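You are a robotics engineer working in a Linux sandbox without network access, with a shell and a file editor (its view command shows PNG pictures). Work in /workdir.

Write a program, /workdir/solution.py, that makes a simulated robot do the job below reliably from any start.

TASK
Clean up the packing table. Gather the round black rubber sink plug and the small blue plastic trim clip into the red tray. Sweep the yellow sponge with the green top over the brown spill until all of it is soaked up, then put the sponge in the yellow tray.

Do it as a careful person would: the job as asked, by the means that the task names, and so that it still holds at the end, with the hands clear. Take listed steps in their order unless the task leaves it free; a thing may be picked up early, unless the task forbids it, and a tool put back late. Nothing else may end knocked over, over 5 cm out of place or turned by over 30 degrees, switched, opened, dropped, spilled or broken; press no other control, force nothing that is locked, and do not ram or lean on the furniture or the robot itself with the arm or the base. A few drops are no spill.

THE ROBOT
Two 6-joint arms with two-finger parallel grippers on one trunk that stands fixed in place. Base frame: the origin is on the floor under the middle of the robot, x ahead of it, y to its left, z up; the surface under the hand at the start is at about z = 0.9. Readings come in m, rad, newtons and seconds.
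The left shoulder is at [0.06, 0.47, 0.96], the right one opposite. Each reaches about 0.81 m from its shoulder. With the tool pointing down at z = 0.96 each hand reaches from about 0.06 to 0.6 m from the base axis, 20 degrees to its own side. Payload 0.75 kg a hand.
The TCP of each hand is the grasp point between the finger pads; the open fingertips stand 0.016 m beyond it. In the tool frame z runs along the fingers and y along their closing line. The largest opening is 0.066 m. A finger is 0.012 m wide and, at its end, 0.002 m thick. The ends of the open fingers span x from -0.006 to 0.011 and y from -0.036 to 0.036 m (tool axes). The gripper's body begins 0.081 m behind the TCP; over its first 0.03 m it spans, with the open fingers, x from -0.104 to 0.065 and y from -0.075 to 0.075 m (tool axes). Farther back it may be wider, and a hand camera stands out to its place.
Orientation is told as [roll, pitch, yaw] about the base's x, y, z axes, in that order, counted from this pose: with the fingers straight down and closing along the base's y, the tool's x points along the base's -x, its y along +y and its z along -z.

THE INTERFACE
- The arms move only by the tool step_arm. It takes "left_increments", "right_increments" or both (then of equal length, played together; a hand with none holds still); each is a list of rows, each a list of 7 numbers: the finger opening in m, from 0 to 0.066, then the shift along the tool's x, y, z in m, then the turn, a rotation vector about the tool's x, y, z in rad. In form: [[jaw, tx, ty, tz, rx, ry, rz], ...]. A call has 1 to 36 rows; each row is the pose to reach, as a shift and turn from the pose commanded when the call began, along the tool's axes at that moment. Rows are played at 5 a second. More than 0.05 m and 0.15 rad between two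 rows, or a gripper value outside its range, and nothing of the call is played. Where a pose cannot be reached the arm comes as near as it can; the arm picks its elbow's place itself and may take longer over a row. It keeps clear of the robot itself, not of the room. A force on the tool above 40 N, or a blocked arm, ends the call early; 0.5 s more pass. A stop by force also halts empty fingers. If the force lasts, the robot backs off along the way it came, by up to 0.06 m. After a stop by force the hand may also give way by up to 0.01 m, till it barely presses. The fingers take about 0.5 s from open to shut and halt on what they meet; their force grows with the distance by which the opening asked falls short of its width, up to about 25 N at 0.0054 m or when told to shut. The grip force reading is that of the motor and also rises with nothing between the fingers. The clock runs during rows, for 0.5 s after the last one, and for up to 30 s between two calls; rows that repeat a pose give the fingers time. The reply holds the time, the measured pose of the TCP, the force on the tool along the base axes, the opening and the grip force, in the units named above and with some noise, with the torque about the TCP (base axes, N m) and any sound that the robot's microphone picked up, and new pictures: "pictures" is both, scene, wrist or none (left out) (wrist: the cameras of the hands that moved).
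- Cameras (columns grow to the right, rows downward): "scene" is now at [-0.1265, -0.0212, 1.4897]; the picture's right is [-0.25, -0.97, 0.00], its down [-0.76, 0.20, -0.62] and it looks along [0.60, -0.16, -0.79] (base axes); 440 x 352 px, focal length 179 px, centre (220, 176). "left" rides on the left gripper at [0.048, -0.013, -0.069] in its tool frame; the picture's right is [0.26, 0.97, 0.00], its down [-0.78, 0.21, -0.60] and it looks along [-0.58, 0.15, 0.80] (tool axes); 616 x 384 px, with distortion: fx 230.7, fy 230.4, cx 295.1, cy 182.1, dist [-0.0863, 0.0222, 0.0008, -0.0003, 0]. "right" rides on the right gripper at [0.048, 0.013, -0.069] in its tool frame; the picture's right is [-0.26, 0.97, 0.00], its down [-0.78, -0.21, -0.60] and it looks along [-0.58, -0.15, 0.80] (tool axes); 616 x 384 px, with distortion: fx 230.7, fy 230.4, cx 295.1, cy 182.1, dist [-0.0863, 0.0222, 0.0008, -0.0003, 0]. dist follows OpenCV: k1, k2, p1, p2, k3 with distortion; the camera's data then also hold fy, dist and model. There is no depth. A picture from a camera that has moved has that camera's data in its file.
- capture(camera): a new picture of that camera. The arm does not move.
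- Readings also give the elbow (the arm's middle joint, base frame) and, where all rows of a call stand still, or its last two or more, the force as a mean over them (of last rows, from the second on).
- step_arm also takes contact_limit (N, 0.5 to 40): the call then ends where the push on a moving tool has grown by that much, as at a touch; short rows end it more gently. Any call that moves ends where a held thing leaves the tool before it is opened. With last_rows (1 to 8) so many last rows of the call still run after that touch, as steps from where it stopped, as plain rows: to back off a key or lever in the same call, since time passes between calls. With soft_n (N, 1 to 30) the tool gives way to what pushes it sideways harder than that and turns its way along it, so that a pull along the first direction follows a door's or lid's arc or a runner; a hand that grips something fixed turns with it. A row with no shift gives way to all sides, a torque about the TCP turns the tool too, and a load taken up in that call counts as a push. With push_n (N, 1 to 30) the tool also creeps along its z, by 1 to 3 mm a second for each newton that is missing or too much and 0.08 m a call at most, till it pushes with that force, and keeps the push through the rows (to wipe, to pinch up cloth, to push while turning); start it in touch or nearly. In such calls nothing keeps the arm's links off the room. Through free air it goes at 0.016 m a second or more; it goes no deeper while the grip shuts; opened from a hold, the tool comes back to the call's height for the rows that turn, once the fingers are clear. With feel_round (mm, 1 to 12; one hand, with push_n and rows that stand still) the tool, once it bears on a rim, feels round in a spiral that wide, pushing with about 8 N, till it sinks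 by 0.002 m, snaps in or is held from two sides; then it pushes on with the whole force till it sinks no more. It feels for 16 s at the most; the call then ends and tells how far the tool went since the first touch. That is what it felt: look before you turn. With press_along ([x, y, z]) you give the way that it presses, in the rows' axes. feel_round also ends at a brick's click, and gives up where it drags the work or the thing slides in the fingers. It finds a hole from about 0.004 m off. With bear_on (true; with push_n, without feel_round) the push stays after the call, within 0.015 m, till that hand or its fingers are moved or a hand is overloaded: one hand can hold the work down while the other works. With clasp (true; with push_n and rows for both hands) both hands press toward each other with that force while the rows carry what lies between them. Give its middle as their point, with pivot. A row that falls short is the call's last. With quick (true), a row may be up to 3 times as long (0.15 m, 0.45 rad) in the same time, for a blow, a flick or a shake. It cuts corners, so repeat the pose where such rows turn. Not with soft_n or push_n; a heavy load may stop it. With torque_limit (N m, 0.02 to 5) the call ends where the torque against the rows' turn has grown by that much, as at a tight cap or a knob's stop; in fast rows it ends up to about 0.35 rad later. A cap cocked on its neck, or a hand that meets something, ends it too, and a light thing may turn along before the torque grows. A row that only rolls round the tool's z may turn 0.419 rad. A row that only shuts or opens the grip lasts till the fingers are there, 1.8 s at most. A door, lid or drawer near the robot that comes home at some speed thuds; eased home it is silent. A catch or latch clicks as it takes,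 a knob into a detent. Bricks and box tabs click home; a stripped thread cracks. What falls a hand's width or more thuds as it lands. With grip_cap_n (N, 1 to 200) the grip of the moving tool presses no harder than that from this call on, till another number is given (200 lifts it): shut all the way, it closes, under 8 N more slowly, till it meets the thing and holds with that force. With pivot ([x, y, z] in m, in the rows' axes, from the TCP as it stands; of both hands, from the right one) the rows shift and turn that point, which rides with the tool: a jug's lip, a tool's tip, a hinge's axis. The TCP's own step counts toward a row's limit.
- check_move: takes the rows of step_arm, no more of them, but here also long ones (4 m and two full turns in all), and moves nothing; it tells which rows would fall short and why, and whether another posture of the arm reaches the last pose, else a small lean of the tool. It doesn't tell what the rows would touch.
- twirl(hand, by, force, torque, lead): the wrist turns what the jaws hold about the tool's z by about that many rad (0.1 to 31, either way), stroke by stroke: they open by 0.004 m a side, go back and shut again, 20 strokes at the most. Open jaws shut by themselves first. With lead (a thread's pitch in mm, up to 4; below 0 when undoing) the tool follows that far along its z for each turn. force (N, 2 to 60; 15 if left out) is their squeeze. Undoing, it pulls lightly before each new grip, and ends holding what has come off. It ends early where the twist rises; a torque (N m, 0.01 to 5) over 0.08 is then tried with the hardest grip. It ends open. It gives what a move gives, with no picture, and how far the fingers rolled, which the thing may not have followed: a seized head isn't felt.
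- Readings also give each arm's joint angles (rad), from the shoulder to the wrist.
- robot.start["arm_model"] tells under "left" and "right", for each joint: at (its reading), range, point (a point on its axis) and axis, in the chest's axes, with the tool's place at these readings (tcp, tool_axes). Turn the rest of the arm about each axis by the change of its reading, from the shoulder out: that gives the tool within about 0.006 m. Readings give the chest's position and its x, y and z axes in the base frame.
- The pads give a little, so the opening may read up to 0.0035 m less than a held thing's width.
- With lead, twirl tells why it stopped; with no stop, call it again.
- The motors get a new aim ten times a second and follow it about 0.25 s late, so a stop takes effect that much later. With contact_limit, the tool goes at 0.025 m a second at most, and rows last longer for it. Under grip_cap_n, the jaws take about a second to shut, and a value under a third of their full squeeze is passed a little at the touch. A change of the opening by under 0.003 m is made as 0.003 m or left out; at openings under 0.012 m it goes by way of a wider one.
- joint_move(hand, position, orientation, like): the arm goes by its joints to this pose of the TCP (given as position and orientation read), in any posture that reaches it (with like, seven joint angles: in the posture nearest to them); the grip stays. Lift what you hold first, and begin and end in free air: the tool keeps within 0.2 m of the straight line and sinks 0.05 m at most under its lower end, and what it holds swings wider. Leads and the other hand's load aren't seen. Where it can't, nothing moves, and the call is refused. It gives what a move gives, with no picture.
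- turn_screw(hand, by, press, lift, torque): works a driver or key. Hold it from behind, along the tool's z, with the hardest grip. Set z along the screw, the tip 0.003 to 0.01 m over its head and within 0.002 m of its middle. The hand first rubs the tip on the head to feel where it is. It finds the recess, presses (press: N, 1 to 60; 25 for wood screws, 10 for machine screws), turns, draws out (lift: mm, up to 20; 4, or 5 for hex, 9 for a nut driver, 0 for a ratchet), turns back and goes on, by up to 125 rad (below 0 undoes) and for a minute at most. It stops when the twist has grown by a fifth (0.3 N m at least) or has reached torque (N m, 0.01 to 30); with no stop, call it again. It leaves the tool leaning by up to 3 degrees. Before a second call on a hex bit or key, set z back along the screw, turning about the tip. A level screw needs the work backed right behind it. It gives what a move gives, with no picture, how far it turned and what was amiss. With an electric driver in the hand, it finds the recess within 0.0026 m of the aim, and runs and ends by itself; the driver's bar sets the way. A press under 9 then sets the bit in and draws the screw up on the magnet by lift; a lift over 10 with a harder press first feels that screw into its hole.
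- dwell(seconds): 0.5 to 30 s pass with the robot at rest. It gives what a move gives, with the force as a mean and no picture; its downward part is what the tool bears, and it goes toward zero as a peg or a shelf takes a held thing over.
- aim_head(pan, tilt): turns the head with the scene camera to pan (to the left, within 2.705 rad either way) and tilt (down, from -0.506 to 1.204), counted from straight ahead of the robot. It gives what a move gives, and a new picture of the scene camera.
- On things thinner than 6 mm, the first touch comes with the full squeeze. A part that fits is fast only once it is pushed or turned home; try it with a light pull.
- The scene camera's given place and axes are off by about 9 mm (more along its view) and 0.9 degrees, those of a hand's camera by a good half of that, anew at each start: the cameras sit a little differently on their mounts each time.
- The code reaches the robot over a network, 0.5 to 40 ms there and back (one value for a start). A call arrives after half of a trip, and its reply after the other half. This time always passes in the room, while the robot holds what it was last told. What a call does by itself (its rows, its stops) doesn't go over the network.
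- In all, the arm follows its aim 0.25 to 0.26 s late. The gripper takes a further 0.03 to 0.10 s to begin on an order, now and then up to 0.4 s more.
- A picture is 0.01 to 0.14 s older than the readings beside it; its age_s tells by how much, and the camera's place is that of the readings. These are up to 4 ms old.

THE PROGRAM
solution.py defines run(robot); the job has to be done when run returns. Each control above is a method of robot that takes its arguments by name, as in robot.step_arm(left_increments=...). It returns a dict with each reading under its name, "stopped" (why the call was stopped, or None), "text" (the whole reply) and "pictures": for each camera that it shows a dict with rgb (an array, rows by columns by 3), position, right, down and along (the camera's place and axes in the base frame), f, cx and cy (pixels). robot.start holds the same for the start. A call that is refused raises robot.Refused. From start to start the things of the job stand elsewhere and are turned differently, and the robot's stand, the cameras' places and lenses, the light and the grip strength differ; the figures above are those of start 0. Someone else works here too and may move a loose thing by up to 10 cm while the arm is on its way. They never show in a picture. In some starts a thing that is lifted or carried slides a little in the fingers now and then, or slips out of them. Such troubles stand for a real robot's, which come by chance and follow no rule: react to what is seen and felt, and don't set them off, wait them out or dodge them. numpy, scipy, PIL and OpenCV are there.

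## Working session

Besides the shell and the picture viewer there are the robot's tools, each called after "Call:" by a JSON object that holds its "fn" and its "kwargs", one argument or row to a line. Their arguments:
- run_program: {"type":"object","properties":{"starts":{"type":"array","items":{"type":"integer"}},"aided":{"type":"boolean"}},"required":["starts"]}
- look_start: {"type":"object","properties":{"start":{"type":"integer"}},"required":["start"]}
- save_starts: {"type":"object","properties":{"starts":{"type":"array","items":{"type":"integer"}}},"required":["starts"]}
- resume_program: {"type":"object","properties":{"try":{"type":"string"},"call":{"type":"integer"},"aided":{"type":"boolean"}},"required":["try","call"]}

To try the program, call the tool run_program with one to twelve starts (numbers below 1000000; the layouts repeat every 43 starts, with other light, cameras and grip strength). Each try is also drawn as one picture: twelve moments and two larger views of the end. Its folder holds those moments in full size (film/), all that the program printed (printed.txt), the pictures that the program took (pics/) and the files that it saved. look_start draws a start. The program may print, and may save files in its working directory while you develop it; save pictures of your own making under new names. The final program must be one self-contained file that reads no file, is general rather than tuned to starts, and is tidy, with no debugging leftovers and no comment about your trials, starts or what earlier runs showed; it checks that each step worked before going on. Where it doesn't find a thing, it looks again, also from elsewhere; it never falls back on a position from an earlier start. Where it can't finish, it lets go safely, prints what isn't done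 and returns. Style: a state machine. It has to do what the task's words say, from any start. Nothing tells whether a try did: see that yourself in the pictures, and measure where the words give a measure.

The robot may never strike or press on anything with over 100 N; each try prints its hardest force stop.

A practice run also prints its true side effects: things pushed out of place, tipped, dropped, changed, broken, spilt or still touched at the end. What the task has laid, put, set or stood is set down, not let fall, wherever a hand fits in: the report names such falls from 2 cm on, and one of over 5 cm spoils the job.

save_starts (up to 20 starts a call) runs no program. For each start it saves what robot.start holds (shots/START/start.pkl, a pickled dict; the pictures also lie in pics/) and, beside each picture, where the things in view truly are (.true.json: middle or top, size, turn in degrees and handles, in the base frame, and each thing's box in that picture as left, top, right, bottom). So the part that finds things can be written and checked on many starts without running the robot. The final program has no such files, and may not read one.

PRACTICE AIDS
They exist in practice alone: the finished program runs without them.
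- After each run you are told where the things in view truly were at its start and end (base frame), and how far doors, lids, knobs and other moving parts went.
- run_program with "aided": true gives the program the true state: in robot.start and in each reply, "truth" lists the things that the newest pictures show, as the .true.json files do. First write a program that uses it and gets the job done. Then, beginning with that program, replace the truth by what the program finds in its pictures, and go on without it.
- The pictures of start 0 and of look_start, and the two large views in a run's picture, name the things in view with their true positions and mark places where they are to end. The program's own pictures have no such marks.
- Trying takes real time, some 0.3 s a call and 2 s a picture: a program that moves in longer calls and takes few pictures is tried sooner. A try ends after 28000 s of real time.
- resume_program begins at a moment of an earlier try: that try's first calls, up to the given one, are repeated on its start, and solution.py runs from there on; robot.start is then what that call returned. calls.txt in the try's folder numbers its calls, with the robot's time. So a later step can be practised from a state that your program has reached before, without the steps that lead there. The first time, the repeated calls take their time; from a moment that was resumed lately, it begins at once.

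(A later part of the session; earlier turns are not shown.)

```bash
cd /workdir && cat src/a_geometry.py src/d_planning.py
```

```text
"""Clean up the packing table.

A state machine gathers the sink plug and the trim clip into the red tray, wipes up the spill with the sponge
and lays the sponge in the yellow tray. Things are found by fitting their outlines to the pictures.

A pose is [x, y, z, yaw, lean, roll] of the TCP; a place is [x, y, yaw] of a thing on the table.
"""
import itertools
import math
import re
from collections import Counter
from dataclasses import dataclass
from enum import Enum, auto

import cv2
import numpy as np
from scipy.ndimage import map_coordinates
from scipy.optimize import least_squares
from scipy.spatial.transform import Rotation

TABLE = 0.9  # Height of the table.
MOST_ROWS = 36  # Rows in one call.
OPEN = 0.066  # Largest opening of the fingers.
PUSHING = 0.035  # Their opening for pushing the sponge.
SPONGE_SQUEEZE = 0.046  # Their opening for holding it.
TIP = 0.016  # From the TCP to the fingertips.
WALL = 0.003  # Thickness of a tray's walls and floor.
SAG = 0.03  # Allowance for the soft joints, which let the hand hang below its command.
SPONGE_CARRY = 0.07 + SAG  # Height at which the sponge is carried.
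GRIP_HEIGHT = 0.012  # Height of the fingertips on the sponge's sides.
GREEN_FROM = 0.026  # Height at which its green top begins.
WIPING_FORCE = 5.0  # The most with which it is pressed on the table.
STAIN_GRID = 0.002  # Mesh on which the spill is mapped.
LEAST_SLACK, AMPLE_SLACK = 0.008, 0.035  # How much an arm stays short of its full length.
FLATTEST = 1.0  # The greatest lean at which the fingertips reach the table before the camera does.
CALIBRATIONS = 5  # Pictures from which a hand camera's place is found.
COARSE, FINE = (0.04, 0.04, 0.005), (0.015, 0.015, 0.003)  # Doubt about a hand's tilt (x, y) and height.

UP = np.array([0.0, 0.0, 1.0])
DOWN = np.diag([-1.0, 1.0, -1.0])
X, Y, Z, YAW, LEAN, ROLL = range(6)


# ---------------------------------------------------------------- geometry

def rot(vector):
    return cv2.Rodrigues(np.asarray(vector, float))[0]


def wrap(angle, period=2 * math.pi):
    return (angle + period / 2) % period - period / 2


def plane_turn(angle):
    return rot(UP * angle)[:2, :2]


def placed(points, place):
    return points @ rot(UP * place[2]).T + [place[X], place[Y], TABLE]


def heading(angle):
    return np.array([math.cos(angle), math.sin(angle)])


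def distance(a, b):
    return math.hypot(a[X] - b[X], a[Y] - b[Y])


def in_frame(points, place):
    """The points' x and y along and across a place."""
    return (np.asarray(points)[..., :2] - place[:2]) @ plane_turn(place[2])


def tool_axes(pose):
    angles = np.asarray(pose)[..., [ROLL, LEAN, YAW]] * [1, -1, 1]
    return Rotation.from_euler("xyz", angles).as_matrix() @ DOWN


def pointing(xy, height, yaw, lean=0.0, back=0.0):
    """The pose that puts the fingertips so high over xy, drawn back along the fingers by `back`."""
    tips = np.array([xy[X], xy[Y], TABLE + height])
    return np.r_[tips - (TIP + back) * np.r_[heading(yaw) * math.sin(lean), -math.cos(lean)], yaw, lean, 0.0]


def shifted(pose, up=0.0, ahead=0.0, left=0.0):
    step = ahead * heading(pose[YAW]) + left * heading(pose[YAW] + math.pi / 2)
    return pose + [*step, up, 0, 0, 0]


def drawn_back(pose, back):
    return pose - np.r_[back * tool_axes(pose)[:, Z], 0, 0, 0]


def alike(pose, other):
    """Whether poses turn the hand much the same way."""
    return np.abs(pose - other)[..., YAW:].max(-1) < 0.3


def hull(points):
    return points[cv2.convexHull(points.astype(np.float32), returnPoints=False)[:, 0]]


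def outside(points, polygon):
    """How far each point lies outside a convex polygon; negative inside."""
    edge = np.roll(polygon, -1, 0) - polygon
    normal = np.c_[edge[:, 1], -edge[:, 0]] / (np.linalg.norm(edge, axis=1)[:, None] + 1e-12)
    return (points @ normal.T - (polygon * normal).sum(1)).max(1)


def overlap(a, b):
    """The common area of two convex polygons as a share of their union."""
    a, b = (1000 * a).astype(np.float32), (1000 * b).astype(np.float32)
    common = cv2.intersectConvexConvex(a, b)[0]
    return common / max(cv2.contourArea(a) + cv2.contourArea(b) - common, 1e-6)


def centroid(polygon):
    m = cv2.moments((1000 * polygon).astype(np.float32))
    return np.array([m["m10"], m["m01"]]) / (1000 * m["m00"]) if m["m00"] else polygon.mean(0)


# ---------------------------------------------------------------- the things

def slab(length, width, radius, heights):
    """Points on a box with rounded corners."""
    arc = np.linspace(0, math.pi / 2, 5)
    corner = np.c_[length / 2 - radius * (1 - np.cos(arc)), width / 2 - radius * (1 - np.sin(arc))]
    ring = np.vstack([corner * signs for signs in ((1, 1), (-1, 1), (-1, -1), (1, -1))])
    return np.vstack([np.c_[ring, np.full(len(ring), z)] for z in heights])


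def rings(*sections):
    """Points on a round body, given as sections of radius and height."""
    arc = np.linspace(0, 2 * math.pi, 24, endpoint=False)
    return np.vstack([np.c_[r * np.cos(arc), r * np.sin(arc), np.full(24, z)] for r, z in sections])


def toppled(points, angle, shift):
    return points @ rot([0, angle, 0]).T + shift


@dataclass(frozen=True, eq=False)
class Thing:
    """A thing's convex parts that show its colour, the turn after which it looks the same, and its upset shape."""
    name: str
    colour: str
    parts: tuple
    period: float
    upset: "Thing" = None

    @property
    def size(self):
        """Half the length, half the width and the height."""
        return np.abs(np.vstack(self.parts)).max(0)

    def placed(self, place):
        return [placed(part, place) for part in self.parts]

    def gap(self, points, place, hollow=False):
        """How far points are from the thing, or from its walls where they are to go inside it."""
        aside = (np.abs(in_frame(points, place)) - self.size[:2]).max(-1)
        return np.maximum(-aside - WALL if hollow else aside, points[..., Z] - TABLE - self.size[Z])

    def holds(self, place, other):
        """Whether another place lies within the walls."""
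        return bool((np.abs(in_frame(other, place)) < self.size[:2] - WALL).all())


DISC = rings((0.021, 0.0), (0.0235, 0.009), (0.0235, 0.011))
HEAD_AND_STEM = rings((0.0097, 0.0), (0.0097, 0.002)), rings((0.004, 0.002), (0.0043, 0.0175), (0.001, 0.021))
UPSET_PLUG = Thing("sink plug", "dark", (toppled(DISC, 2.57, [-0.004, 0, 0.0215]),), 2 * math.pi)
UPSET_CLIP = Thing("trim clip", "blue", HEAD_AND_STEM, 0.0)
PLUG = Thing("sink plug", "dark", (DISC,), 0.0, UPSET_PLUG)
CLIP = Thing("trim clip", "blue", tuple(toppled(part, 1.91, [-0.0085, 0, 0.0098]) for part in HEAD_AND_STEM),
             2 * math.pi, UPSET_CLIP)
SPONGE = Thing("sponge", "green", (slab(0.095, 0.065, 0.008, (GREEN_FROM, 0.032)),), math.pi)
RED_TRAY = Thing("red tray", "red", (slab(0.11, 0.11, 0.004, (0.0, 0.04)),), math.pi / 2)
YELLOW_TRAY = Thing("yellow tray", "yellow", (slab(0.12, 0.12, 0.004, (0.0, 0.03)),), math.pi / 2)
CARTON = Thing("brake pad box", "red", (slab(0.16, 0.09, 0.001, (0.0, 0.075)),), math.pi)
CARTON_END = Thing("end of the brake pad box", "red", (slab(0.002, 0.09, 0.0005, (0.0, 0.075)),), math.pi)


# ---------------------------------------------------------------- choosing poses

def hand_outline(opening):
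    """Points on the fingers and on the gripper's body, in the tool's axes."""
    fingers = [[x, side * (opening / 2 + thick), TIP - s] for s in np.arange(0, 0.085, 0.005) for side in (1, -1)
               for x in (-0.006 - 0.28 * s, 0, 0.006 + 0.3 * s) for thick in (0, min(0.002 + 0.55 * s, 0.04))]
    body = itertools.product(np.linspace(-0.104, 0.06, 7), np.linspace(-0.075, 0.075, 7), [-0.081])
    camera = [[x, y, z] for x, z in ((0.052, -0.065), (0.073, -0.1)) for y in (-0.028, 0, 0.028)]
    return np.array(fingers), np.array([*body, *camera])


def carried(poses, points):
    """Where points given in the tool's axes lie in each pose."""
    return poses[:, None, :3] + np.einsum("nij,pj->npi", tool_axes(poses), points)


def clearance(poses, opening, obstacles, tray=None):
    """For each pose, the room round the hand. The fingers are to go inside `tray`, one of the obstacles."""
    fingers, body = (carried(poses, points) for points in hand_outline(opening))
    gaps = [body[..., Z].min(1) - TABLE]
    for thing, place in obstacles.items():
        gaps += [thing.gap(fingers, place, thing is tray).min(1), thing.gap(body, place).min(1)]
    return np.min(gaps, 0)


def choose(slack, room, cost, ample=0.012):
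    """The index of the option that is easiest to reach and has the most room, up to what is ample, for its cost."""
    if slack.max() < LEAST_SLACK:
        raise Setback("it lies out of reach")
    worth = 0.5 * slack + np.minimum(room, ample) + 2 * np.minimum(room, 0) - cost
    best = int(np.argmax(np.where(slack >= LEAST_SLACK, worth, -np.inf)))
    dbg('    choose: slack %.4f room %.4f cost %.4f' % (slack[best], room[best], cost[best]))
    return best


def plan_pick(hand, shape, place, opening, obstacles, failed):
    """The pose for pinching a small part, unlike those that have failed. A long part is best taken crosswise."""
    bearing = hand.bearing(place)
    if shape.period:
        turns = [(wrap(place[2] + quarter * math.pi / 2 + skew - bearing), 0.012 * abs(skew) + 0.01 * (quarter % 2))
                 for quarter in range(4) for skew in (-0.4, -0.2, 0, 0.2, 0.4)]
    else:
        turns = [(turn, 0.001 * abs(turn)) for turn in np.linspace(-1.75, 1.75, 15)]
    poses, costs, waist = [], [], 0.014 if shape is UPSET_PLUG else 0.008
    for (turn, cost), lean, short in itertools.product(turns, np.arange(-8, 45) / 40, (0, 0.006, 0.011)):
        yaw, height = bearing + turn, 0.006 * abs(math.sin(lean)) + 0.06 * max(lean - FLATTEST, 0)
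        ahead = max(waist - height, 0) * math.tan(lean) - short
        poses.append(pointing(place[:2] + ahead * heading(yaw), height, yaw, lean))
        costs.append(cost + 0.001 * abs(turn) + 0.01 * abs(lean) + 0.01 * (lean > FLATTEST) + short)
    poses = np.array(poses)
    costs = np.array(costs) + sum(0.006 * alike(poses, pose) for pose in failed)
    return poses[choose(hand.slack(poses), clearance(poses, opening, obstacles), costs)]


def plan_shift(hand, grip, obstacles, front, shoulder):
    """The step along the table that takes a held part into the clear and within easy reach of a shoulder."""
    steps = np.array([[*(length * heading(k * math.pi / 8)), 0, 0, 0, 0]
                      for length in (0.04, 0.08) for k in range(16)])
    paths = (grip + steps[:, None] * np.linspace(0.25, 1, 4)[:, None]).reshape(-1, 6)
    slack = hand.slack(paths).reshape(len(steps), -1).min(1)
    room = clearance(paths, hand.width, obstacles).reshape(len(steps), -1).min(1)
    tips = drawn_back(grip, -TIP)[:3]
    spots = tips + steps[:, :3]
    gap = np.min([thing.gap(spots, place) for thing, place in obstacles.items()], 0)
    far = np.linalg.norm(spots - shoulder, axis=1)
    risk = np.maximum(min(front, tips[X]) - spots[:, X], 0) + 5 * np.maximum(-room, 0)
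    lack = np.maximum(0.06 - gap, 0) + np.maximum(far - 0.52, 0) + 5 * risk
    return steps[choose(slack, room, 0.3 * lack + 0.02 * np.linalg.norm(steps, axis=1))]


def plan_set_down(hand, part, grip, ahead, opening, tray, obstacles, neighbour):
    """The pose for setting a part on the red tray's floor, to one side, clear of the part that is there."""
    bearing = hand.bearing(tray)
    steps = np.linspace(-0.032, 0.032, 9)
    spots = tray[:2] + np.array(list(itertools.product(steps, steps))) @ plane_turn(tray[2]).T
    yaws = bearing + wrap(tray[2] - bearing, math.pi / 8) + np.arange(-4, 5) * math.pi / 8
    leans = np.arange(0, 0.9, 0.08)
    options = np.array([[*spot, *rest] for spot, *rest in itertools.product(spots, yaws, leans, (0.0, 0.008))])
    xy, (yaw, lean, drop) = options[:, :2], options[:, 2:].T
    radius = part.size[:2].max()
    hanging = (radius + abs(ahead)) * np.abs(np.sin(lean - grip[LEAN]))
    height = WALL + drop + np.maximum(0.006 * np.sin(lean), hanging)
    poses = np.array([shifted(pointing(*option), ahead=-ahead) for option in zip(xy, height, yaw, lean)])
    slack = hand.slack(poses + [0, 0, 0.03, 0, 0, 0])
    room = np.full(len(poses), -1.0)
    room[slack > 0] = clearance(poses[slack > 0], opening, obstacles, RED_TRAY)
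    room = np.minimum(room, RED_TRAY.size[X] - WALL - radius - 0.008 - np.abs(in_frame(xy, tray)).max(1))
    cost = 0.004 * np.abs(lean - grip[LEAN]) + 0.0005 * np.abs(yaw - bearing) + 0.5 * drop + 0.2 * height
    if neighbour is None:
        cost -= 0.35 * np.linalg.norm(xy - tray[:2], axis=1)
    else:
        cost -= 0.35 * np.minimum(np.linalg.norm(xy - neighbour[:2], axis=1), 0.045)
    return poses[choose(slack, room, cost, ample=0.005)]


def beside_sponge(place, yaw, lean, along):
    """A pose on the ramp that leads the fingers down on either side of the sponge, so far along from its middle."""
    height = max(0.02 - 0.8 * (along + 0.05), GRIP_HEIGHT) + 0.006 * math.sin(lean)
    return shifted(pointing(place, height, yaw + wrap(place[2] - yaw, math.pi), lean), ahead=along)


def plan_slide(hand, place, wanted_lean, obstacles):
    """The yaw and lean for sliding the open fingers over an end of the sponge, the lean to grip, and the room."""
    bearing = hand.bearing(place)
    options = [(bearing + wrap(place[2] + turn - bearing), min(lean, most), lean)
               for turn in (0, math.pi) for lean in np.arange(0, 0.66, 0.05) for most in (0.0, 0.1, 0.2, 0.4, 0.6)]
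    poses = np.array([beside_sponge(place, yaw, first if along else last, along)
                      for yaw, first, last in options for along in (-0.1, -0.07, -0.04, -0.01, 0.0)])
    slack = hand.slack(poses).reshape(len(options), -1).min(1)
    room = clearance(poses, OPEN, obstacles).reshape(len(options), -1).min(1)
    cost = [0.02 * abs(last - wanted_lean) + 0.01 * abs(first - 0.2) + 0.002 * abs(yaw - bearing)
            for yaw, first, last in options]
    best = choose(slack, room, np.array(cost))
    return *options[best], room[best]


def sponge_rim():
    """Points round the sponge's foot, in its own axes."""
    corners = slab(*(2 * SPONGE.size[:2]), 0.008, [0.0])
    return np.vstack([corners * share for share in ([1, 1, 0], [1, 0, 0], [0, 1, 0], [0.5, 1, 0], [1, 0.5, 0])])


def free_stretch(hand, poses, ahead, obstacles, margin):
    """The first and the last index of the first run of poses in which the hand and its sponge keep clear, or None."""
    free = (hand.slack(poses) > LEAST_SLACK) & (clearance(poses, hand.width, obstacles) > margin)
    rims = np.array([placed(sponge_rim() + [ahead, 0, 0], pose[[X, Y, YAW]]) for pose in poses])
    for thing, place in obstacles.items():
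        free &= thing.gap(rims, place).min(1) > margin
    if not free.any():
        return None
    first = int(np.argmax(free))
    return first, first + int(np.argmin(np.r_[free[first:], False])) - 1


def plan_wipe(hand, spill, grip, ahead, obstacles, margin):
    """Strokes side by side that take the sponge over every point of the spill, each as its two end poses."""
    centre, turns, plans, covers = spill.mean(0), np.linspace(-1.6, 1.6, 17), [], []
    half = np.array([SPONGE.size[X] - 0.004, SPONGE_SQUEEZE / 2 + 0.002])  # The part of the sponge that surely wipes.
    for yaw in hand.bearing(centre) + turns:
        middle, points = np.r_[centre, grip[Z], yaw, grip[LEAN:]], in_frame(spill, np.r_[centre, yaw])
        low, high = points.min(0), points.max(0)
        reach = max((high[Y] - low[Y]) / 2 - 0.005, 0.015)
        alongs = np.arange(min(low[X], high[X] - 0.06), high[X] - 0.005, 0.003)
        strokes, cover = [], np.full(len(points), -1.0)
        for left in (low[Y] + high[Y]) / 2 + np.linspace(-reach, reach, 5):
            poses = np.array([shifted(middle, ahead=along - ahead, left=left) for along in alongs])
            stretch = free_stretch(hand, poses, ahead, obstacles, margin)
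            if stretch:
                first, last = stretch
                strokes.append((poses[first], poses[last]))
                inside = np.c_[points[:, X] - alongs[first] + half[X], alongs[last] + half[X] - points[:, X],
                               half[Y] - np.abs(points[:, Y] - left)]
                cover = np.maximum(cover, inside.min(1))
        plans.append(strokes)
        covers.append(min(cover.min(), 0.015) + 0.001 * len(strokes))
    slack = np.array([AMPLE_SLACK * bool(strokes) for strokes in plans])
    return plans[choose(slack, np.zeros(len(plans)), 0.001 * np.abs(turns) - covers)]


def plan_aside(hand, spill, grip, obstacles):
    """A pose that holds the sponge out of the other hand's view of the spill, and away from the carton."""
    turns = np.linspace(-0.6, 1.0, 9)
    spots = [spill + 0.17 * heading(turn - math.pi / 2) for turn in turns]
    poses = np.array([[*spot, TABLE + SPONGE_CARRY, hand.bearing(spot), *grip[LEAN:]] for spot in spots])
    room = np.full(len(poses), 0.03)
    if CARTON in obstacles:
        room = CARTON.gap(np.c_[spots, np.full(len(spots), TABLE)], obstacles[CARTON]) - 0.07
    slack = hand.slack(np.array([hand.within_reach(pose) for pose in poses]))
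    return poses[choose(slack, room, 0.01 * np.abs(turns), ample=0.02)]


def plan_stow(hand, grip, ahead, tray):
    """The pose in which the held sponge meets the yellow tray's floor, and the one in which it lies flat there."""
    bearing = hand.bearing(tray)
    below = drawn_back(grip, -TIP)[Z] - TABLE
    touching, flat, rooms, costs = [], [], [], []
    for yaw in bearing + wrap(tray[2] - bearing, math.pi / 24) + np.arange(-10, 11) * math.pi / 24:
        edge = in_frame(placed(sponge_rim(), [*tray[:2], yaw]), tray)
        for tilt in np.arange(-0.3, 0.7, 0.025):
            end = -math.copysign(SPONGE.size[X], tilt)
            low_edge = plane_turn(tilt) @ [ahead + end, -below]
            pose = pointing(tray[:2] - (ahead + 0.003) * heading(yaw), WALL + below, yaw, grip[LEAN] + tilt)
            flat.append(pose)
            touching.append(shifted(pose, up=-low_edge[1] - below, ahead=0.6 * (ahead + end - low_edge[0])))
            rooms.append(YELLOW_TRAY.size[X] - WALL - np.abs(edge).max())
            costs.append(0.015 * abs(tilt) + 0.0005 * abs(yaw - bearing))
    flat = np.array(flat)
    room = np.minimum(rooms, clearance(flat, OPEN, {YELLOW_TRAY: tray}, YELLOW_TRAY))
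    best = choose(hand.slack(flat + [0, 0, 0.01, 0, 0, 0]), room, np.array(costs))
    return touching[best], flat[best]


def plan_push(hand, place, obstacles, front):
    """The pose beside the sponge, and the step from it, that push it to where the open fingers have room."""
    bearing, leans = hand.bearing(place), np.arange(-0.4, 0.51, 0.1)
    poses, steps, costs = [], [], []
    for quarter, skew, length in itertools.product(range(4), (-0.5, 0, 0.5), (0.045, 0.09)):
        side = place[2] + quarter * math.pi / 2
        goal = place - [*(length * heading(side + skew)), 0]
        gap = min(thing.gap(np.vstack(SPONGE.placed(goal)), at).min() for thing, at in obstacles.items())
        if gap < 0.005 or goal[X] < min(place[X] - 0.01, front) or distance(goal, hand.shoulder) > 0.6:
            continue
        gain = min(plan_slide(hand, goal, 0.2, obstacles)[-1], 0.012)
        for turn, lean, apart in itertools.product((0, math.pi), leans, (0.014, 0.009, 0.004)):
            overhang = max(0.0, 0.02 * lean * math.cos(turn))
            spot = place[:2] + (SPONGE.size[quarter % 2] + apart + overhang) * heading(side)
            poses.append(pointing(spot, 0.014, bearing + wrap(side + turn - bearing), lean))
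            steps.append(np.r_[-(length + 0.006) * heading(side + skew), 0, 0, 0, 0])
            awkward = 0.002 * abs(lean) + 0.001 * abs(poses[-1][YAW] - bearing) + 0.008 * abs(skew)
            costs.append(awkward + 0.05 * length - 0.5 * (gain + apart))
    if not poses:
        raise Setback("the sponge is hemmed in")
    poses = np.array(poses)
    best = choose(hand.slack(poses), clearance(poses, PUSHING, obstacles), np.array(costs), ample=0.006)
    return poses[best], steps[best]


def plan_brush(hand, spot, way, height, obstacles):
    """Poses that lead the fingertips, at least so high and roughly along a way, up to a spot."""
    bearing, angle = hand.bearing(spot), math.atan2(way[Y], way[X])
    skews, leans = np.linspace(-0.9, 0.9, 7), np.arange(-0.3, 0.91, 0.1)
    options = list(itertools.product(skews, range(4), leans, (0, 0.01)))
    paths = np.array([[pointing(spot[:2] - back * heading(angle + skew), height + extra,
                                bearing + wrap(angle + skew + quarter * math.pi / 2 - bearing), lean)
                       for back in np.linspace(0.075, 0.005, 8) + quarter % 2 * PUSHING / 2]
                      for skew, quarter, lean, extra in options])
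    slack = hand.slack(paths.reshape(-1, 6)).reshape(len(paths), -1).min(1)
    room = clearance(paths.reshape(-1, 6), PUSHING, obstacles).reshape(len(paths), -1).min(1)
    cost = [0.015 * skew ** 2 + 0.005 * (quarter % 2) + 0.003 * abs(lean) + 0.2 * extra
            for skew, quarter, lean, extra in options]
    return paths[choose(slack, room, cost + 0.001 * np.abs(paths[:, 0, YAW] - bearing), ample=0.008)]
```

```bash
cd /workdir && cat src/b_seeing.py; ls; ls tries 2>/dev/null | tail -15
```

```text
# ---------------------------------------------------------------- seeing

def thicker_than(pixels, mask):
    return cv2.morphologyEx(mask.astype(np.uint8), cv2.MORPH_OPEN, np.ones((pixels, pixels))) > 0


class View:
    """One picture, scaled so that the table is white, with its camera."""

    def __init__(self, picture):
        self.position = np.array(picture["position"], float)
        self.pivot = self.position
        self.axes = np.column_stack([picture["right"], picture["down"], picture["along"]])
        self.f = picture["f"]
        self.lens = np.array([[self.f, 0, picture["cx"]], [0, picture.get("fy", self.f), picture["cy"]], [0, 0, 1]])
        self.dist = np.array(picture.get("dist", np.zeros(5)), float)
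        rgb = np.asarray(picture["rgb"], np.float32)
        sample = rgb[::4, ::4].reshape(-1, 3)
        pale = sample[sample.min(1) >= 0.65 * sample.max(1)]
        white = np.median(pale[pale.max(1) >= np.percentile(pale.max(1), 70)], 0)
        self.image = cv2.GaussianBlur(rgb, (0, 0), 0.6) / np.maximum(white, 1)
        self.clipped = rgb >= 250
        self.illegible = self.clipped[..., :2].all(2)
        self.hidden = np.zeros(rgb.shape[:2], bool)

    def mask(self, colour):
        r, g, b = cv2.split(self.image)
        high = self.image.max(2)
        if colour == "red":
            found = thicker_than(3, (r - np.maximum(g, b) > 0.25 * r) & (r > 0.2) & (g - b < 0.3 * (r - b)))
        elif colour == "green":
            found = (g - np.maximum(r, b) > 0.02 + 0.05 * g) & (g > 0.12)
        elif colour == "yellow":
            found = (np.minimum(r, g) - b > 0.3 * high) & (high > 0.35) & (g > 0.7 * r) & (g < 1.15 * r)
        elif colour == "foam":
            found = (np.minimum(r, g) - b > 0.1 * high) & (high > 0.35) & (g > 0.8 * r) & (g < 1.15 * r)
        elif colour == "blue":
            found = (b - r > 0.07 + 0.1 * b) & (b > 1.08 * g)
        elif self.position[Z] > TABLE + 0.4:
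            found = (high < 0.55) & (high - self.image.min(2) < 0.13)
        else:  # From near by, shadows show and have to be told from black.
            found = thicker_than(5, (high < 0.45) & (high - self.image.min(2) < 0.13))
        return found & ~self.hidden

    def flat(self, pixels):
        """Pixels as points on the ideal picture plane at distance 1."""
        pixels = np.asarray(pixels, float).reshape(-1, 1, 2)
        return cv2.undistortPointsIter(pixels, self.lens, self.dist, None, None, (3, 20, 1e-7))[:, 0]

    def rays(self, pixels):
        flat = self.flat(pixels)
        return np.c_[flat, np.ones(len(flat))] @ self.axes.T

    def on_table(self, pixels, height=0.0):
        rays = self.rays(pixels)
        reach = (TABLE + height - self.position[Z]) / np.minimum(rays[:, Z], -1e-3)
        return self.position[:2] + rays[:, :2] * reach[:, None]

    def project(self, points, error=(0.0, 0.0, 0.0)):
        """Points on the ideal picture plane, given the camera's error: tilt about x, tilt about y, height."""
        tilt = rot([error[X], error[Y], 0])
        position = self.pivot + tilt @ (self.position - self.pivot) + UP * error[Z]
        seen = (points - position) @ (tilt @ self.axes)
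        return seen[:, :2] / np.maximum(seen[:, 2:], 1e-3)

    def silhouette(self, points, error=(0.0, 0.0, 0.0)):
        return hull(self.project(points, error))

    def sample(self, layer, flat, missing=0.0):
        """What a layer of the picture holds at points of the ideal picture plane."""
        rays = np.c_[np.clip(flat, -3, 3), np.ones(len(flat))]
        pixels = cv2.projectPoints(rays, np.zeros(3), np.zeros(3), self.lens, self.dist)[0][:, 0]
        return map_coordinates(layer.astype(np.float32), pixels.T[::-1], order=1, cval=missing)

    def blobs(self, colour):
        mask = self.mask(colour).astype(np.uint8)
        contours, links = cv2.findContours(mask, cv2.RETR_CCOMP, cv2.CHAIN_APPROX_NONE)
        return [c[:, 0] for k, c in enumerate(contours) if links[0, k, 3] < 0 and len(c) >= 4]

    def edge(self, contour, convex, contrast=0.15):
        """A blob's outline to a fraction of a pixel, except where it is hidden or fades into shadow."""
        tangent = (np.roll(contour, -2, 0) - np.roll(contour, 2, 0)).astype(float)
        normal = np.c_[-tangent[:, 1], tangent[:, 0]] / (np.linalg.norm(tangent, axis=1)[:, None] + 1e-9)
        across = contour[:, None] + np.linspace(-3, 4, 15)[None, :, None] * normal[:, None]
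        where = [across[..., 1], across[..., 0]]
        colour = np.stack([map_coordinates(c, where, order=1, mode="nearest") for c in cv2.split(self.image)], -1)
        inner, outer = colour[:, :2].mean(1), colour[:, -2:].mean(1)
        step = inner - outer
        share = np.einsum("ijk,ik->ij", colour - outer[:, None], step) / ((step ** 2).sum(1)[:, None] + 1e-9)
        points = contour + normal * (np.clip(share, 0, 1).sum(1) * 0.5 - 3.25)[:, None]
        good = (outer.max(1) > 0.4) & (np.abs(step).max(1) > contrast)
        good &= map_coordinates(self.hidden.astype(float), where, order=0, cval=1.0).max(1) == 0
        if convex:
            border = cv2.convexHull(contour)
            good &= np.array([cv2.pointPolygonTest(border, (float(u), float(v)), True) < 2 for u, v in contour])
        return points[good]


@dataclass
class Blob:
    place: np.ndarray
    match: float
    contour: np.ndarray


@dataclass
class Fit:
    shape: Thing
    place: np.ndarray
    error: np.ndarray
    misfit: float


def in_work_area(xy):
    return 0.15 < xy[X] < 0.80 and abs(xy[Y]) < 0.6


def candidates(view, thing):
    """The blobs of the thing's colour, best first by how well they match its outline at their distance."""
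    middle = np.vstack(thing.parts)[:, Z].mean()
    found = []
    for contour in view.blobs(thing.colour):
        border = hull((contour[:, None] + [[-0.5, 0], [0.5, 0], [0, -0.5], [0, 0.5]]).reshape(-1, 2))
        xy = view.on_table(centroid(border), middle)[0]
        shape = view.flat(border)
        expected = view.project(np.vstack(thing.placed([*xy, 0])))
        if not (in_work_area(xy) and 0.25 < np.ptp(shape, axis=0).max() / np.ptp(expected, axis=0).max() < 3):
            continue
        filled = (cv2.contourArea(contour) + len(contour) / 2) / cv2.contourArea(border.astype(np.float32))
        best = Blob(np.r_[xy, 0], 0.0, contour)
        for yaw in np.arange(0, max(thing.period, 0.1), math.pi / 18):
            model = view.silhouette(np.vstack(thing.placed([*xy, yaw])))
            match = min(1.0, filled / 0.7) * overlap(shape, model + centroid(shape) - centroid(model))
            if match > best.match:
                best = Blob(np.r_[xy, yaw], match, contour)
        found.append(best)
    return sorted(found, key=lambda blob: -blob.match)


def fit_outline(view, thing, points, guess, doubt):
    """Fits the thing's place, and the camera's error within its doubt, to points of an outline."""
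    def misfit(x):
        return view.f * np.min([outside(points, view.silhouette(part, x[3:])) for part in thing.placed(x)], 0)

    def cost(x):
        off = misfit(x)
        robust = np.sign(off) * np.sqrt(2 * np.log1p(off ** 2 / 2))
        return np.r_[robust * math.sqrt(min(1.0, 30 / len(points))) / 0.6, x[3:] / doubt, x[2] - guess[2]]

    scale = [0.002, 0.002, 0.05, 0.01, 0.01, 0.002]
    x = least_squares(cost, np.r_[guess, 0, 0, 0], x_scale=scale, max_nfev=40).x
    return Fit(thing, x[:3], x[3:], float(np.percentile(np.abs(misfit(x)), 65)))


def inner_points(view, thing, place, error=(0.0, 0.0, 0.0)):
    """A grid of points within the thing's silhouette."""
    shapes = [view.silhouette(part, error) for part in thing.placed(place)]
    low, high = np.vstack(shapes).min(0), np.vstack(shapes).max(0)
    grid = low + (high - low) * np.mgrid[0:1:30j, 0:1:30j].reshape(2, -1).T
    return grid[np.min([outside(grid, shape) for shape in shapes], 0) <= 0]


def support(view, thing, fit, contour):
    """The shares of a fitted thing's silhouette that show its colour, and that show something else."""
    points = inner_points(view, thing, fit.place, fit.error)
    if len(points) == 0:
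        return 0.0, 1.0
    coloured = view.mask(thing.colour)
    legible = coloured | ~view.illegible
    other = legible & ~coloured & ~view.hidden & (view.image.max(2) > 0.4)
    if thing is YELLOW_TRAY:  # Its floor may look white with glare, or be covered by the sponge.
        other &= cv2.fillConvexPoly(np.zeros(other.shape, np.uint8), cv2.convexHull(contour), 1) == 0
    total = max(view.sample(legible, points).sum(), 0.5 * len(points))
    return view.sample(coloured, points).sum() / total, view.sample(other, points).sum() / total


def measure(view, thing, doubt, near=None):
    """The best fit of the thing in a picture, or None where nothing there bears it out."""
    blobs = [blob for blob in candidates(view, thing)
             if blob.match > 0.12 and (near is None or distance(blob.place, near) < 0.16)]
    for blob in blobs[:3]:
        edge = view.edge(blob.contour, len(thing.parts) == 1, 0.33 if thing.colour == "dark" else 0.15)
        if len(edge) < 12:
            continue
        turns = np.arange(0, max(thing.period, 0.1), min(thing.period, math.pi) / 3 or 1.0)
        guesses = [blob.place + [0, 0, turn] for turn in turns] + ([] if near is None else [np.array(near)])
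        fits = [fit_outline(view, thing, view.flat(edge), guess, doubt) for guess in guesses]
        if thing is RED_TRAY:  # Where the fingers hide much of its outline, a wrong place can suit the rest.
            fits = [each for each in fits if support(view, thing, each, blob.contour)[1] < 0.25] or fits
        fit = min(fits, key=lambda each: each.misfit)
        shown, belied = support(view, thing, fit, blob.contour)
        dbg('    fit', thing.name, fit.place, 'err', np.degrees(fit.error[:2]).round(1), round(fit.error[2], 4), 'match %.2f misfit %.2f shown %.2f belied %.2f' % (blob.match, fit.misfit, shown, belied))
        close = fit.misfit < 0.7 + 0.0005 * view.f / np.linalg.norm(view.position - [*fit.place[:2], TABLE])
        credible = (np.abs(fit.error) < 4 * np.array(doubt) + 0.01).all()
        if close and credible and shown > 0.25 + belied / 4 and belied < 0.4:
            return fit
    return thing.upset and measure(view, thing.upset, doubt, near)


def refine_carton(view, place):
    """The carton's place by its red end and bands, where the picture shows enough of them."""
    points = inner_points(view, CARTON, place)
    for contour in sorted(view.blobs("red"), key=len, reverse=True)[:3]:
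        edge = view.edge(contour, convex=True)
        if len(edge) > 100 and (outside(points, hull(view.flat(contour))) < 0).mean() > 0.1:
            fit = fit_outline(view, CARTON, view.flat(edge), place, (0.003, 0.003, 0.001))
            dbg('    carton', place, fit.place, round(fit.misfit, 2))
            if fit.misfit < 1.0 and distance(fit.place, place) < 0.05:
                return fit.place
    return place


def stains(view, centre, radius, level, places):
    """The brown patches round a centre, each as its table points and the area that has the spill's full colour."""
    steps = np.arange(-radius, radius, STAIN_GRID)
    grid = np.stack(np.meshgrid(steps, steps, indexing="ij"), -1).reshape(-1, 2) + centre[:2]
    flat = view.project(np.c_[grid, np.full(len(grid), TABLE)])
    strong = (view.image.min(2) < 0.45 * view.image.max(2)) | (view.image.max(2) < 0.55) | view.mask("red")
    bare = view.sample(cv2.dilate(strong.astype(np.uint8), np.ones((5, 5))), flat, missing=1.0) < 0.5
    for thing in {YELLOW_TRAY, SPONGE} & set(places):
        box = slab(*(2 * thing.size[:2] + 0.025), 0.01, (0.0, thing.size[Z]))
        bare &= outside(flat, view.silhouette(placed(box, places[thing]))) > 0
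    if not bare.any():
        return []
    r, g, b = (view.sample(layer, flat) for layer in cv2.split(view.image))
    tint = (r - b) / np.maximum(r, 0.1) - 0.4 * (1 - r)  # A shadow is brown too, but only as far as it is dark.
    tint -= max(np.median(tint[bare]), 0.0)
    hue = (g - b) / np.maximum(r - b, 0.01)
    overexposed = view.sample(view.clipped[..., 0], flat) > 0.5  # There, brown looks yellow.
    hue = np.where(overexposed, np.minimum(hue, 0.8), hue)
    found = bare & (tint > level) & (hue > 0.45) & (hue < 0.9)
    full = (tint > 0.23) & (hue < 0.82)
    count, labels = cv2.connectedComponents(found.reshape(len(steps), -1).astype(np.uint8))
    patches = [np.flatnonzero(labels == k) for k in range(1, count)]
    return [(grid[patch], full[patch].sum() * STAIN_GRID ** 2) for patch in patches if len(patch) >= 4]


def find_spill(view, centre, radius, places):
    """The spill nearest to a centre as table points, or None. A glint may split it into several patches."""
    patches = [(points, full) for points, full in stains(view, centre, radius, 0.16, places)
               if full > 0.00004 and np.ptp(points, axis=0).max() < 0.16]
    large = [points.mean(0) for points, full in patches if full > 0.001]
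    main = min(large, key=lambda middle: distance(middle, centre), default=None)
    if main is None or distance(main, centre) > radius:
        return None
    return np.vstack([points for points, _ in patches if distance(points.mean(0), main) < 0.06])


def remains_of(view, spill, places):
    """What is still brown where the spill was, as table points."""
    border = hull(spill)
    patches = [points for points, full in stains(view, spill.mean(0), 0.1, 0.1, places)
               if outside(points, border).min() < (0.04 if full > 0.00004 else 0.005)]
    return np.vstack([np.empty((0, 2)), *patches])


@dataclass
class Lie:
    """How the sponge lies: the middle of its top, and the top's normal."""
    top: np.ndarray
    normal: np.ndarray

    def level(self, tilt):
        return self.normal[Z] > math.cos(tilt) and self.top[Z] < TABLE + SPONGE.size[Z] + 0.018

    def lifted_from(self, resting):
        raised = self.top[Z] - resting.top[Z]
        return raised > 0.008 or (raised > 0.001 and np.linalg.norm(self.normal - resting.normal) > 0.09)


STOWED = Lie(UP * (TABLE + WALL + SPONGE.size[Z]), UP)  # Flat on a tray's floor.


def sponge_lie(view, near):
    """The lie of the sponge near a place, however it leans, or None."""
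    view.pivot = np.r_[near[:2], TABLE + SPONGE.size[Z]]
    fit = measure(view, SPONGE, (0.2, 0.2, 0.015), near)
    if fit is None:
        return None
    tilt = rot([fit.error[X], fit.error[Y], 0])
    lie = Lie(view.pivot + tilt.T @ [*(fit.place[:2] - near[:2]), -fit.error[Z]], tilt.T @ UP)
    dbg('    lie', lie.top, lie.normal[:2], 'tilt %.1f' % math.degrees(math.acos(lie.normal[Z])))
    return lie


def match_sponge(view, grid, length, width, tilt):
    """How well a sponge with this tilt along its length matches the colours at a grid of points, and its best lie."""
    flat, height = view.project(grid), SPONGE.size[Z]
    green, yellow = (view.sample(view.mask(colour), flat) > 0.5 for colour in ("green", "foam"))
    layers = [slab(length, width, 0.008, np.array(z) - height) for z in ((GREEN_FROM, height), (0, GREEN_FROM))]
    best = 0.0, None
    if not green.any():
        return best
    for yaw in np.arange(0, 2 * math.pi, math.pi / 36):
        turn, top = rot(UP * yaw) @ rot([0, tilt, 0]), grid[green].mean(0)
        for _ in range(3):
            pad, foam = (outside(flat, view.silhouette(layer @ turn.T + top)) < 0 for layer in layers)
            pad, foam = (pad, foam & ~pad) if turn[:, Z] @ (view.position - top) > 0 else (pad & ~foam, foam)
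            top = top + grid[green].mean(0) - grid[pad].mean(0) if pad.any() else top
        match = ((pad & green).sum() + (foam & yellow).sum() / 2) / ((pad | green).sum() + foam.sum() / 2)
        if match > best[0]:
            best = match, Lie(top, turn[:, Z])
    return best


def rough_lie(view, near):
    """The lie of a steeply leaning or standing sponge near a place, or None."""
    best, sides = (0.55, None), 2 * SPONGE.size[:2]
    mesh = near[:2] + 0.002 * np.mgrid[-90:91, -90:91].reshape(2, -1).T
    for (length, width), tilt in itertools.product((sides[::-1], sides), (0.0, 0.45, 0.75, math.pi / 2)):
        height = length / 2 * math.sin(tilt) + SPONGE.size[Z] * math.cos(tilt)
        grid = np.c_[mesh, np.full(len(mesh), TABLE + height)]
        green = view.sample(view.mask("green"), view.project(grid)) > 0.5
        if green.sum() >= 50:
            grid = grid[np.abs(grid - np.median(grid[green], 0)).max(1) < 0.08]
            grid = grid[view.sample(view.hidden, view.project(grid), missing=1.0) < 0.5]
            best = max(best, match_sponge(view, grid, length, width, tilt), key=lambda each: each[0])
    dbg('    rough', best)
    return best[1]
build.py
dev
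geo.py
mont.py
pics
runs
shots
solution.py
src
start0
tmp
tr.sh
```

```bash
cd /workdir && ls runs | tail -14; ls runs/090_start722; cat runs/090_start722/printed.txt; cat runs/090_start722/calls.txt | head -70; cat build.py; ls dev
```

```text
088_start702
089_start702
090_start712
090_start713
090_start714
090_start715
090_start716
090_start717
090_start718
090_start719
090_start720
090_start721
090_start722
090_start723
calls.txt
film
film.png
pics
printed.txt
solution.py
SET_DOWN_PART: the trim clip slipped out of the fingers
FIND_PART: the trim clip is nowhere to be seen
FIND_PART: the trim clip is nowhere to be seen
FIND_PART: the trim clip is nowhere to be seen
FIND_PART: the trim clip is nowhere to be seen
FIND_PART: the trim clip is nowhere to be seen
FIND_PART: the trim clip is nowhere to be seen
FIND_PART: the trim clip is nowhere to be seen
FIND_PART: the trim clip is nowhere to be seen
FIND_PART: the trim clip is nowhere to be seen
FIND_PART: the trim clip is nowhere to be seen
FIND_PART: the trim clip is nowhere to be seen
Not done: putting away the trim clip
1 4.0 s step_arm
2 8.4 s step_arm
3 9.5 s aim_head
4 13.9 s step_arm
5 17.5 s step_arm
6 19.6 s step_arm
7 21.2 s step_arm
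8 22.1 s step_arm
9 23.2 s step_arm
10 24.3 s step_arm
11 25.4 s step_arm
12 26.6 s step_arm
13 27.7 s step_arm
14 28.6 s step_arm
15 30.7 s step_arm
16 31.6 s step_arm
17 35.5 s step_arm
18 39.8 s step_arm
19 40.7 s step_arm
20 41.9 s step_arm
21 43.0 s step_arm
22 44.1 s step_arm
23 45.2 s step_arm
24 46.3 s step_arm
25 47.5 s step_arm
26 48.6 s step_arm
27 49.5 s step_arm
28 51.2 s step_arm
29 52.7 s step_arm
30 54.3 s step_arm
31 56.6 s step_arm
32 58.2 s step_arm
33 61.4 s step_arm
34 64.5 s step_arm
35 68.9 s step_arm
36 70.8 s step_arm
37 73.0 s step_arm
38 74.1 s step_arm
39 75.2 s step_arm
40 76.3 s step_arm
41 77.5 s step_arm
42 78.6 s step_arm
43 79.5 s step_arm
44 81.6 s step_arm
45 82.5 s step_arm
46 86.2 s step_arm
47 88.3 s step_arm
48 90.1 s step_arm
49 92.0 s step_arm
50 94.2 s step_arm
51 97.2 s step_arm
52 99.6 s step_arm
53 101.9 s step_arm
54 104.7 s step_arm
55 107.4 s step_arm
56 110.2 s step_arm
57 113.7 s step_arm
58 116.1 s step_arm
59 118.5 s step_arm
60 121.0 s step_arm
61 125.6 s step_arm
62 131.1 s step_arm
63 135.5 s step_arm
64 137.9 s step_arm
65 140.6 s step_arm
66 143.0 s step_arm
67 146.3 s step_arm
68 150.5 s step_arm
69 152.9 s step_arm
70 155.3 s step_arm
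import sys,glob,re
src=''.join(open(f).read() for f in sorted(glob.glob('/workdir/src/[a-z]_*.py')))
if 'final' in sys.argv:
    src=''.join(l for l in src.splitlines(True) if not l.strip().startswith('dbg('))
else:
    for f in sys.argv[1:]: src+=open(f).read()
    src+=open('/workdir/dev/proxy.py').read()
compile(src,'solution.py','exec')
open('/workdir/solution.py','w').write(src); print(len(src.splitlines()),'lines')
audit.py
base0.py
base1.py
checks.py
checks2.py
core.py
d1.py
d10.py
d11.py
d12.py
d13.py
d2.py
d3.py
d4.py
d5.py
d6.py
d7.py
d8.py
d9.py
ed.py
exp10.py
exp11.py
exp12.py
exp13.py
exp14.py
exp15.py
exp16.py
exp17.py
exp18.py
exp19.py
exp20.py
exp21.py
exp22.py
exp23.py
exp24.py
exp3.py
exp4.py
exp5.py
exp6.py
exp7.py
exp8.py
exp9.py
explib.py
f392.py
heads.py
inject.py
kin.py
leftover.py
lev.py
lib.py
lint.py
lv.py
mk11.py
pics.py
plugonly.py
proxy.py
redstat.py
replay.py
replay2.py
resumed.py
sag.py
sdplans.py
seat.py
setdown.py
side.py
sp1.py
sp2.py
spilldata.py
stow.py
strip.py
sum.py
t1.py
t2.py
tab11.py
tips.py
trays.py
truth.py
vis1.py
wiped.py
```

```bash
cd /workdir && cat dev/proxy.py dev/resumed.py dev/plugonly.py dev/inject.py; cat dev/strip.py; ls runs/090_start722/pics | head -40; sed -n 1,60p runs/090_start720/printed.txt; grep -l "slipped" runs/*/printed.txt | xargs grep -H slipped | awk -F: '{print $1, $2, $3}' | tail -50
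```

```text
import pickle as _pk
np.set_printoptions(precision=4,suppress=True,linewidth=220)
_trace=[]
def dbg(*a): _trace.append(' '.join(str(x) for x in a))
class Proxy:
    def __init__(s,robot): s._r=robot; s.start=robot.start; s.Refused=robot.Refused; s.log=[('start',{},dict(robot.start))]
    def __getattr__(s,n):
        f=getattr(s._r,n)
        def g(**k):
            r=f(**k); s.log.append((n,k,dict(r)))
            side='left' if 'left_increments' in k else 'right' if 'right_increments' in k else None
            if side:
                ex={a:b for a,b in k.items() if 'incr' not in a}
                short=[r[a] for a in r if 'out of reach' in a or 'sound' in a or 'hear' in a]
                dbg(f"  #{len(s.log)-1} {side[0]} t={r['t']:.1f} n={len(k[side+'_increments'])} p={r[side+'_position']} o={r[side+'_orientation']} F={r.get(side+'_mean force',r[side+'_force'])} w={r[side+'_grip_width']} ff={r[side+'_finger_force']} {'pic' if ex.pop('pictures',0) else ''} {ex or ''} {r['stopped'] or ''} {short or ''}")
            else: dbg(f"  #{len(s.log)-1} {n} {k}")
            return r
        return g
    def dump(s):
        _pk.dump(s.log,open('log.pkl','wb')); open('trace.txt','w').write('\n'.join(_trace)+'\n')
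_main=run
def run(robot):
    p=Proxy(robot)
    try: _main(p)
    finally: p.dump()

_MODEL={'left': {'at': [-0.67789, -0.26686, 0.0, 1.66138, -0.00332, 1.77448, -0.67736], 'range': [[-3.05433, 3.05433], [-1.81514, 1.22173], [0.0, 0.0], [0.03491, 3.10669], [-3.05433, 3.05433], [-1.8326, 2.19911], [-3.05433, 3.05433]], 'point': [[0.06, 0.47, -0.0481], [0.06, 0.47, 0.0], [0.06, 0.47, 0.0], [0.0431, 0.4564, 0.3051], [0.1965, 0.5799, 0.3402], [0.2731, 0.6416, 0.3577], [0.2707, 0.6401, 0.253]], 'axis': [[0.0, 0.0, -1.0], [-0.6272, 0.7789, 0.0], [0.0, 0.0, 0.0], [-0.6272, 0.7789, 0.0], [-0.7668, -0.6175, -0.1754], [-0.6276, 0.7785, 0.0033], [0.0234, 0.0147, 0.9996]], 'slides': [False, False, False, False, False, False, False], 'tcp': [0.2685, 0.6387, 0.158], 'tool_axes': [[-0.9997, -0.0018, 0.0227], [-0.0021, 0.9999, -0.0146], [-0.0226, -0.0147, -0.9996]]}, 'right': {'at': [1.04301, 0.19618, 0.0, 1.0938, 0.00087, 1.86174, 1.04336], 'range': [[-3.05433, 3.05433], [-1.81514, 1.22173], [0.0, 0.0], [0.03491, 3.10669], [-3.05433, 3.05433], [-1.8326, 2.19911], [-3.05433, 3.05433]], 'point': [[0.06, -0.47, -0.048], [0.06, -0.47, 0.0], [0.06, -0.47, 0.0], [0.1189, -0.369, 0.2826], [0.2157, -0.203, 0.3381], [0.264, -0.12, 0.3658], [0.2634, -0.1209, 0.2611]], 'axis': [[0.0, 0.0, 1.0], [-0.8639, 0.5036, 0.0], [0.0, 0.0, 0.0], [-0.8639, 0.5036, 0.0], [0.4839, 0.83, 0.2772], [-0.864, 0.5034, 0.0008], [-0.0058, -0.0082, -1.0]], 'slides': [False, False, False, False, False, False, False], 'tcp': [0.263, -0.1217, 0.1661], 'tool_axes': [[-1.0, 0.0009, 0.005], [0.0008, 1.0, -0.0082], [-0.005, -0.0082, -1.0]]}}
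def _patch(robot):
    if 'arm_model' not in robot.start: robot.start['arm_model']=_MODEL
def run(robot):
    _patch(robot)
    Job(robot).run()

_init=Job.__init__
def _init2(self,robot):
    _init(self,robot); self.goals=[PLUG]
Job.__init__=_init2

_move=Hand.move
_todo={}
def _faulty(self,*wp,**k):
    import inspect
    fn=[f.function for f in inspect.stack()[1:4]]
    key=(self.load.name,fn[1]) if self.load and fn[0]=='travel' else None
    if key in _todo and distance(self.aim,wp[-1])>0.03:
        share=_todo.pop(key); n=len(wp)-1; u=share*(n-1); i=int(u)
        cut=wp[i]+(u-i)*(wp[min(i+1,n)]-wp[i])
        _move(self,*wp[:i+1],cut); load,jaw=self.load,self.jaw; self.load=None
        _move(self,jaw=OPEN if load is SPONGE else min(OPEN,self.width+0.012),rest=3); _move(self,jaw=jaw,rest=3); self.load=load
        print('INJECT',key,'share %.2f'%share,self.pose[:3].round(3))
        raise Setback(f"the {self.load.name} slipped out of the fingers")
    return _move(self,*wp,**k)
Hand.move=_faulty
def run(robot):
    rng=np.random.default_rng(int(robot.start['left_position'][0]*1e4)+SEED)
    _todo.update({('sink plug','set_down_part'):rng.uniform(0.1,1),('trim clip','set_down_part'):rng.uniform(0.1,1)})
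    _todo[('sponge',str(rng.choice(['wipe','stow_sponge','stow_sponge','stow_sponge'])))]=rng.uniform(0.3,0.9)
    Job(robot).run()
import sys
from PIL import Image,ImageDraw
run,ns=sys.argv[1],sys.argv[2:]
o=Image.new('RGB',(4*308,192*-(-len(ns)//4)))
for i,n in enumerate(ns):
    im=Image.open(f'/workdir/runs/{run}/pics/{n}.png').convert('RGB').resize((308,192)); ImageDraw.Draw(im).text((2,2),n,fill=(255,0,255)); o.paste(im,(308*(i%4),192*(i//4)))
o.save('/workdir/tmp/b.png')
000_left.json
000_left.png
000_right.json
000_right.png
000_scene.json
000_scene.png
001_left.json
001_left.png
002_right.json
002_right.png
004_scene.json
004_scene.png
005_left.json
005_left.png
006_left.json
006_left.png
008_left.json
008_left.png
009_left.json
009_left.png
021_left.json
021_left.png
039_left.json
039_left.png
040_left.json
040_left.png
042_left.json
042_left.png
043_left.json
043_left.png
045_left.json
045_left.png
046_left.json
046_left.png
059_left.json
059_left.png
063_left.json
063_left.png
064_left.json
064_left.png
SET_DOWN_PART: the trim clip slipped out of the fingers
FIND_PART: the trim clip is nowhere to be seen
FIND_PART: the trim clip is nowhere to be seen
FIND_PART: the trim clip is nowhere to be seen
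FIND_PART: the trim clip is nowhere to be seen
FIND_PART: the trim clip is nowhere to be seen
FIND_PART: the trim clip is nowhere to be seen
FIND_PART: the trim clip is nowhere to be seen
FIND_PART: the trim clip is nowhere to be seen
FIND_PART: the trim clip is nowhere to be seen
FIND_PART: the trim clip is nowhere to be seen
FIND_PART: the trim clip is nowhere to be seen
Not done: putting away the trim clip
runs/031_start45/printed.txt SET_DOWN_PART  the trim clip slipped out of the fingers
runs/031_start45/printed.txt STOW_SPONGE  the sponge slipped out of the fingers
runs/031_start46/printed.txt SET_DOWN_PART  the sink plug slipped out of the fingers
runs/031_start46/printed.txt SET_DOWN_PART  the trim clip slipped out of the fingers
runs/031_start46/printed.txt STOW_SPONGE  the sponge slipped out of the fingers
runs/031_start47/printed.txt SET_DOWN_PART  the sink plug slipped out of the fingers
runs/031_start47/printed.txt SET_DOWN_PART  the trim clip slipped out of the fingers
runs/031_start47/printed.txt WIPE  the sponge slipped out of the fingers
runs/031_start48/printed.txt SET_DOWN_PART  the sink plug slipped out of the fingers
runs/031_start48/printed.txt SET_DOWN_PART  the trim clip slipped out of the fingers
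runs/031_start48/printed.txt STOW_SPONGE  the sponge slipped out of the fingers
runs/037_start43/printed.txt SET_DOWN_PART  the sink plug slipped out of the fingers
runs/037_start43/printed.txt SET_DOWN_PART  the trim clip slipped out of the fingers
runs/037_start43/printed.txt SET_DOWN_PART  the trim clip slipped out of the fingers
runs/037_start43/printed.txt STOW_SPONGE  the sponge slipped out of the fingers
runs/037_start44/printed.txt SET_DOWN_PART  the sink plug slipped out of the fingers
runs/037_start44/printed.txt SET_DOWN_PART  the trim clip slipped out of the fingers
runs/037_start44/printed.txt STOW_SPONGE  the sponge slipped out of the fingers
runs/037_start48/printed.txt SET_DOWN_PART  the sink plug slipped out of the fingers
runs/037_start48/printed.txt SET_DOWN_PART  the trim clip slipped out of the fingers
runs/037_start48/printed.txt STOW_SPONGE  the sponge slipped out of the fingers
runs/037_start49/printed.txt SET_DOWN_PART  the sink plug slipped out of the fingers
runs/037_start49/printed.txt SET_DOWN_PART  the trim clip slipped out of the fingers
runs/037_start49/printed.txt STOW_SPONGE  the sponge slipped out of the fingers
runs/037_start50/printed.txt SET_DOWN_PART  the sink plug slipped out of the fingers
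runs/037_start50/printed.txt SET_DOWN_PART  the trim clip slipped out of the fingers
runs/037_start50/printed.txt STOW_SPONGE  the sponge slipped out of the fingers
runs/037_start51/printed.txt SET_DOWN_PART  the sink plug slipped out of the fingers
runs/037_start51/printed.txt SET_DOWN_PART  the trim clip slipped out of the fingers
runs/037_start51/printed.txt STOW_SPONGE  the sponge slipped out of the fingers
runs/046_start8/printed.txt SET_DOWN_PART  the sink plug slipped out of the fingers
runs/047_start52/printed.txt SET_DOWN_PART  the trim clip slipped out of the fingers
runs/047_start52/printed.txt SET_DOWN_PART  the trim clip slipped out of the fingers
runs/047_start52/printed.txt SET_DOWN_PART  the trim clip slipped out of the fingers
runs/047_start52/printed.txt SET_DOWN_PART  the trim clip slipped out of the fingers
runs/049_start49/printed.txt SET_DOWN_PART  the trim clip slipped out of the fingers
runs/056_start222/printed.txt SET_DOWN_PART  the trim clip slipped out of the fingers
runs/056_start222/printed.txt SET_DOWN_PART  the trim clip slipped out of the fingers
runs/057_start240/printed.txt SET_DOWN_PART  the trim clip slipped out of the fingers
runs/057_start258/printed.txt SET_DOWN_PART  the trim clip slipped out of the fingers
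runs/059_start222/printed.txt SET_DOWN_PART  the trim clip slipped out of the fingers
runs/059_start258/printed.txt SET_DOWN_PART  the trim clip slipped out of the fingers
runs/064_start333/printed.txt SET_DOWN_PART  the trim clip slipped out of the fingers
runs/068_start371/printed.txt SET_DOWN_PART  the trim clip slipped out of the fingers
runs/068_start377/printed.txt SET_DOWN_PART  the trim clip slipped out of the fingers
runs/071_start395/printed.txt SET_DOWN_PART  the trim clip slipped out of the fingers
runs/071_start402/printed.txt SET_DOWN_PART  the trim clip slipped out of the fingers
runs/077_start416/printed.txt SET_DOWN_PART  the trim clip slipped out of the fingers
runs/090_start720/printed.txt SET_DOWN_PART  the trim clip slipped out of the fingers
runs/090_start722/printed.txt SET_DOWN_PART  the trim clip slipped out of the fingers
```

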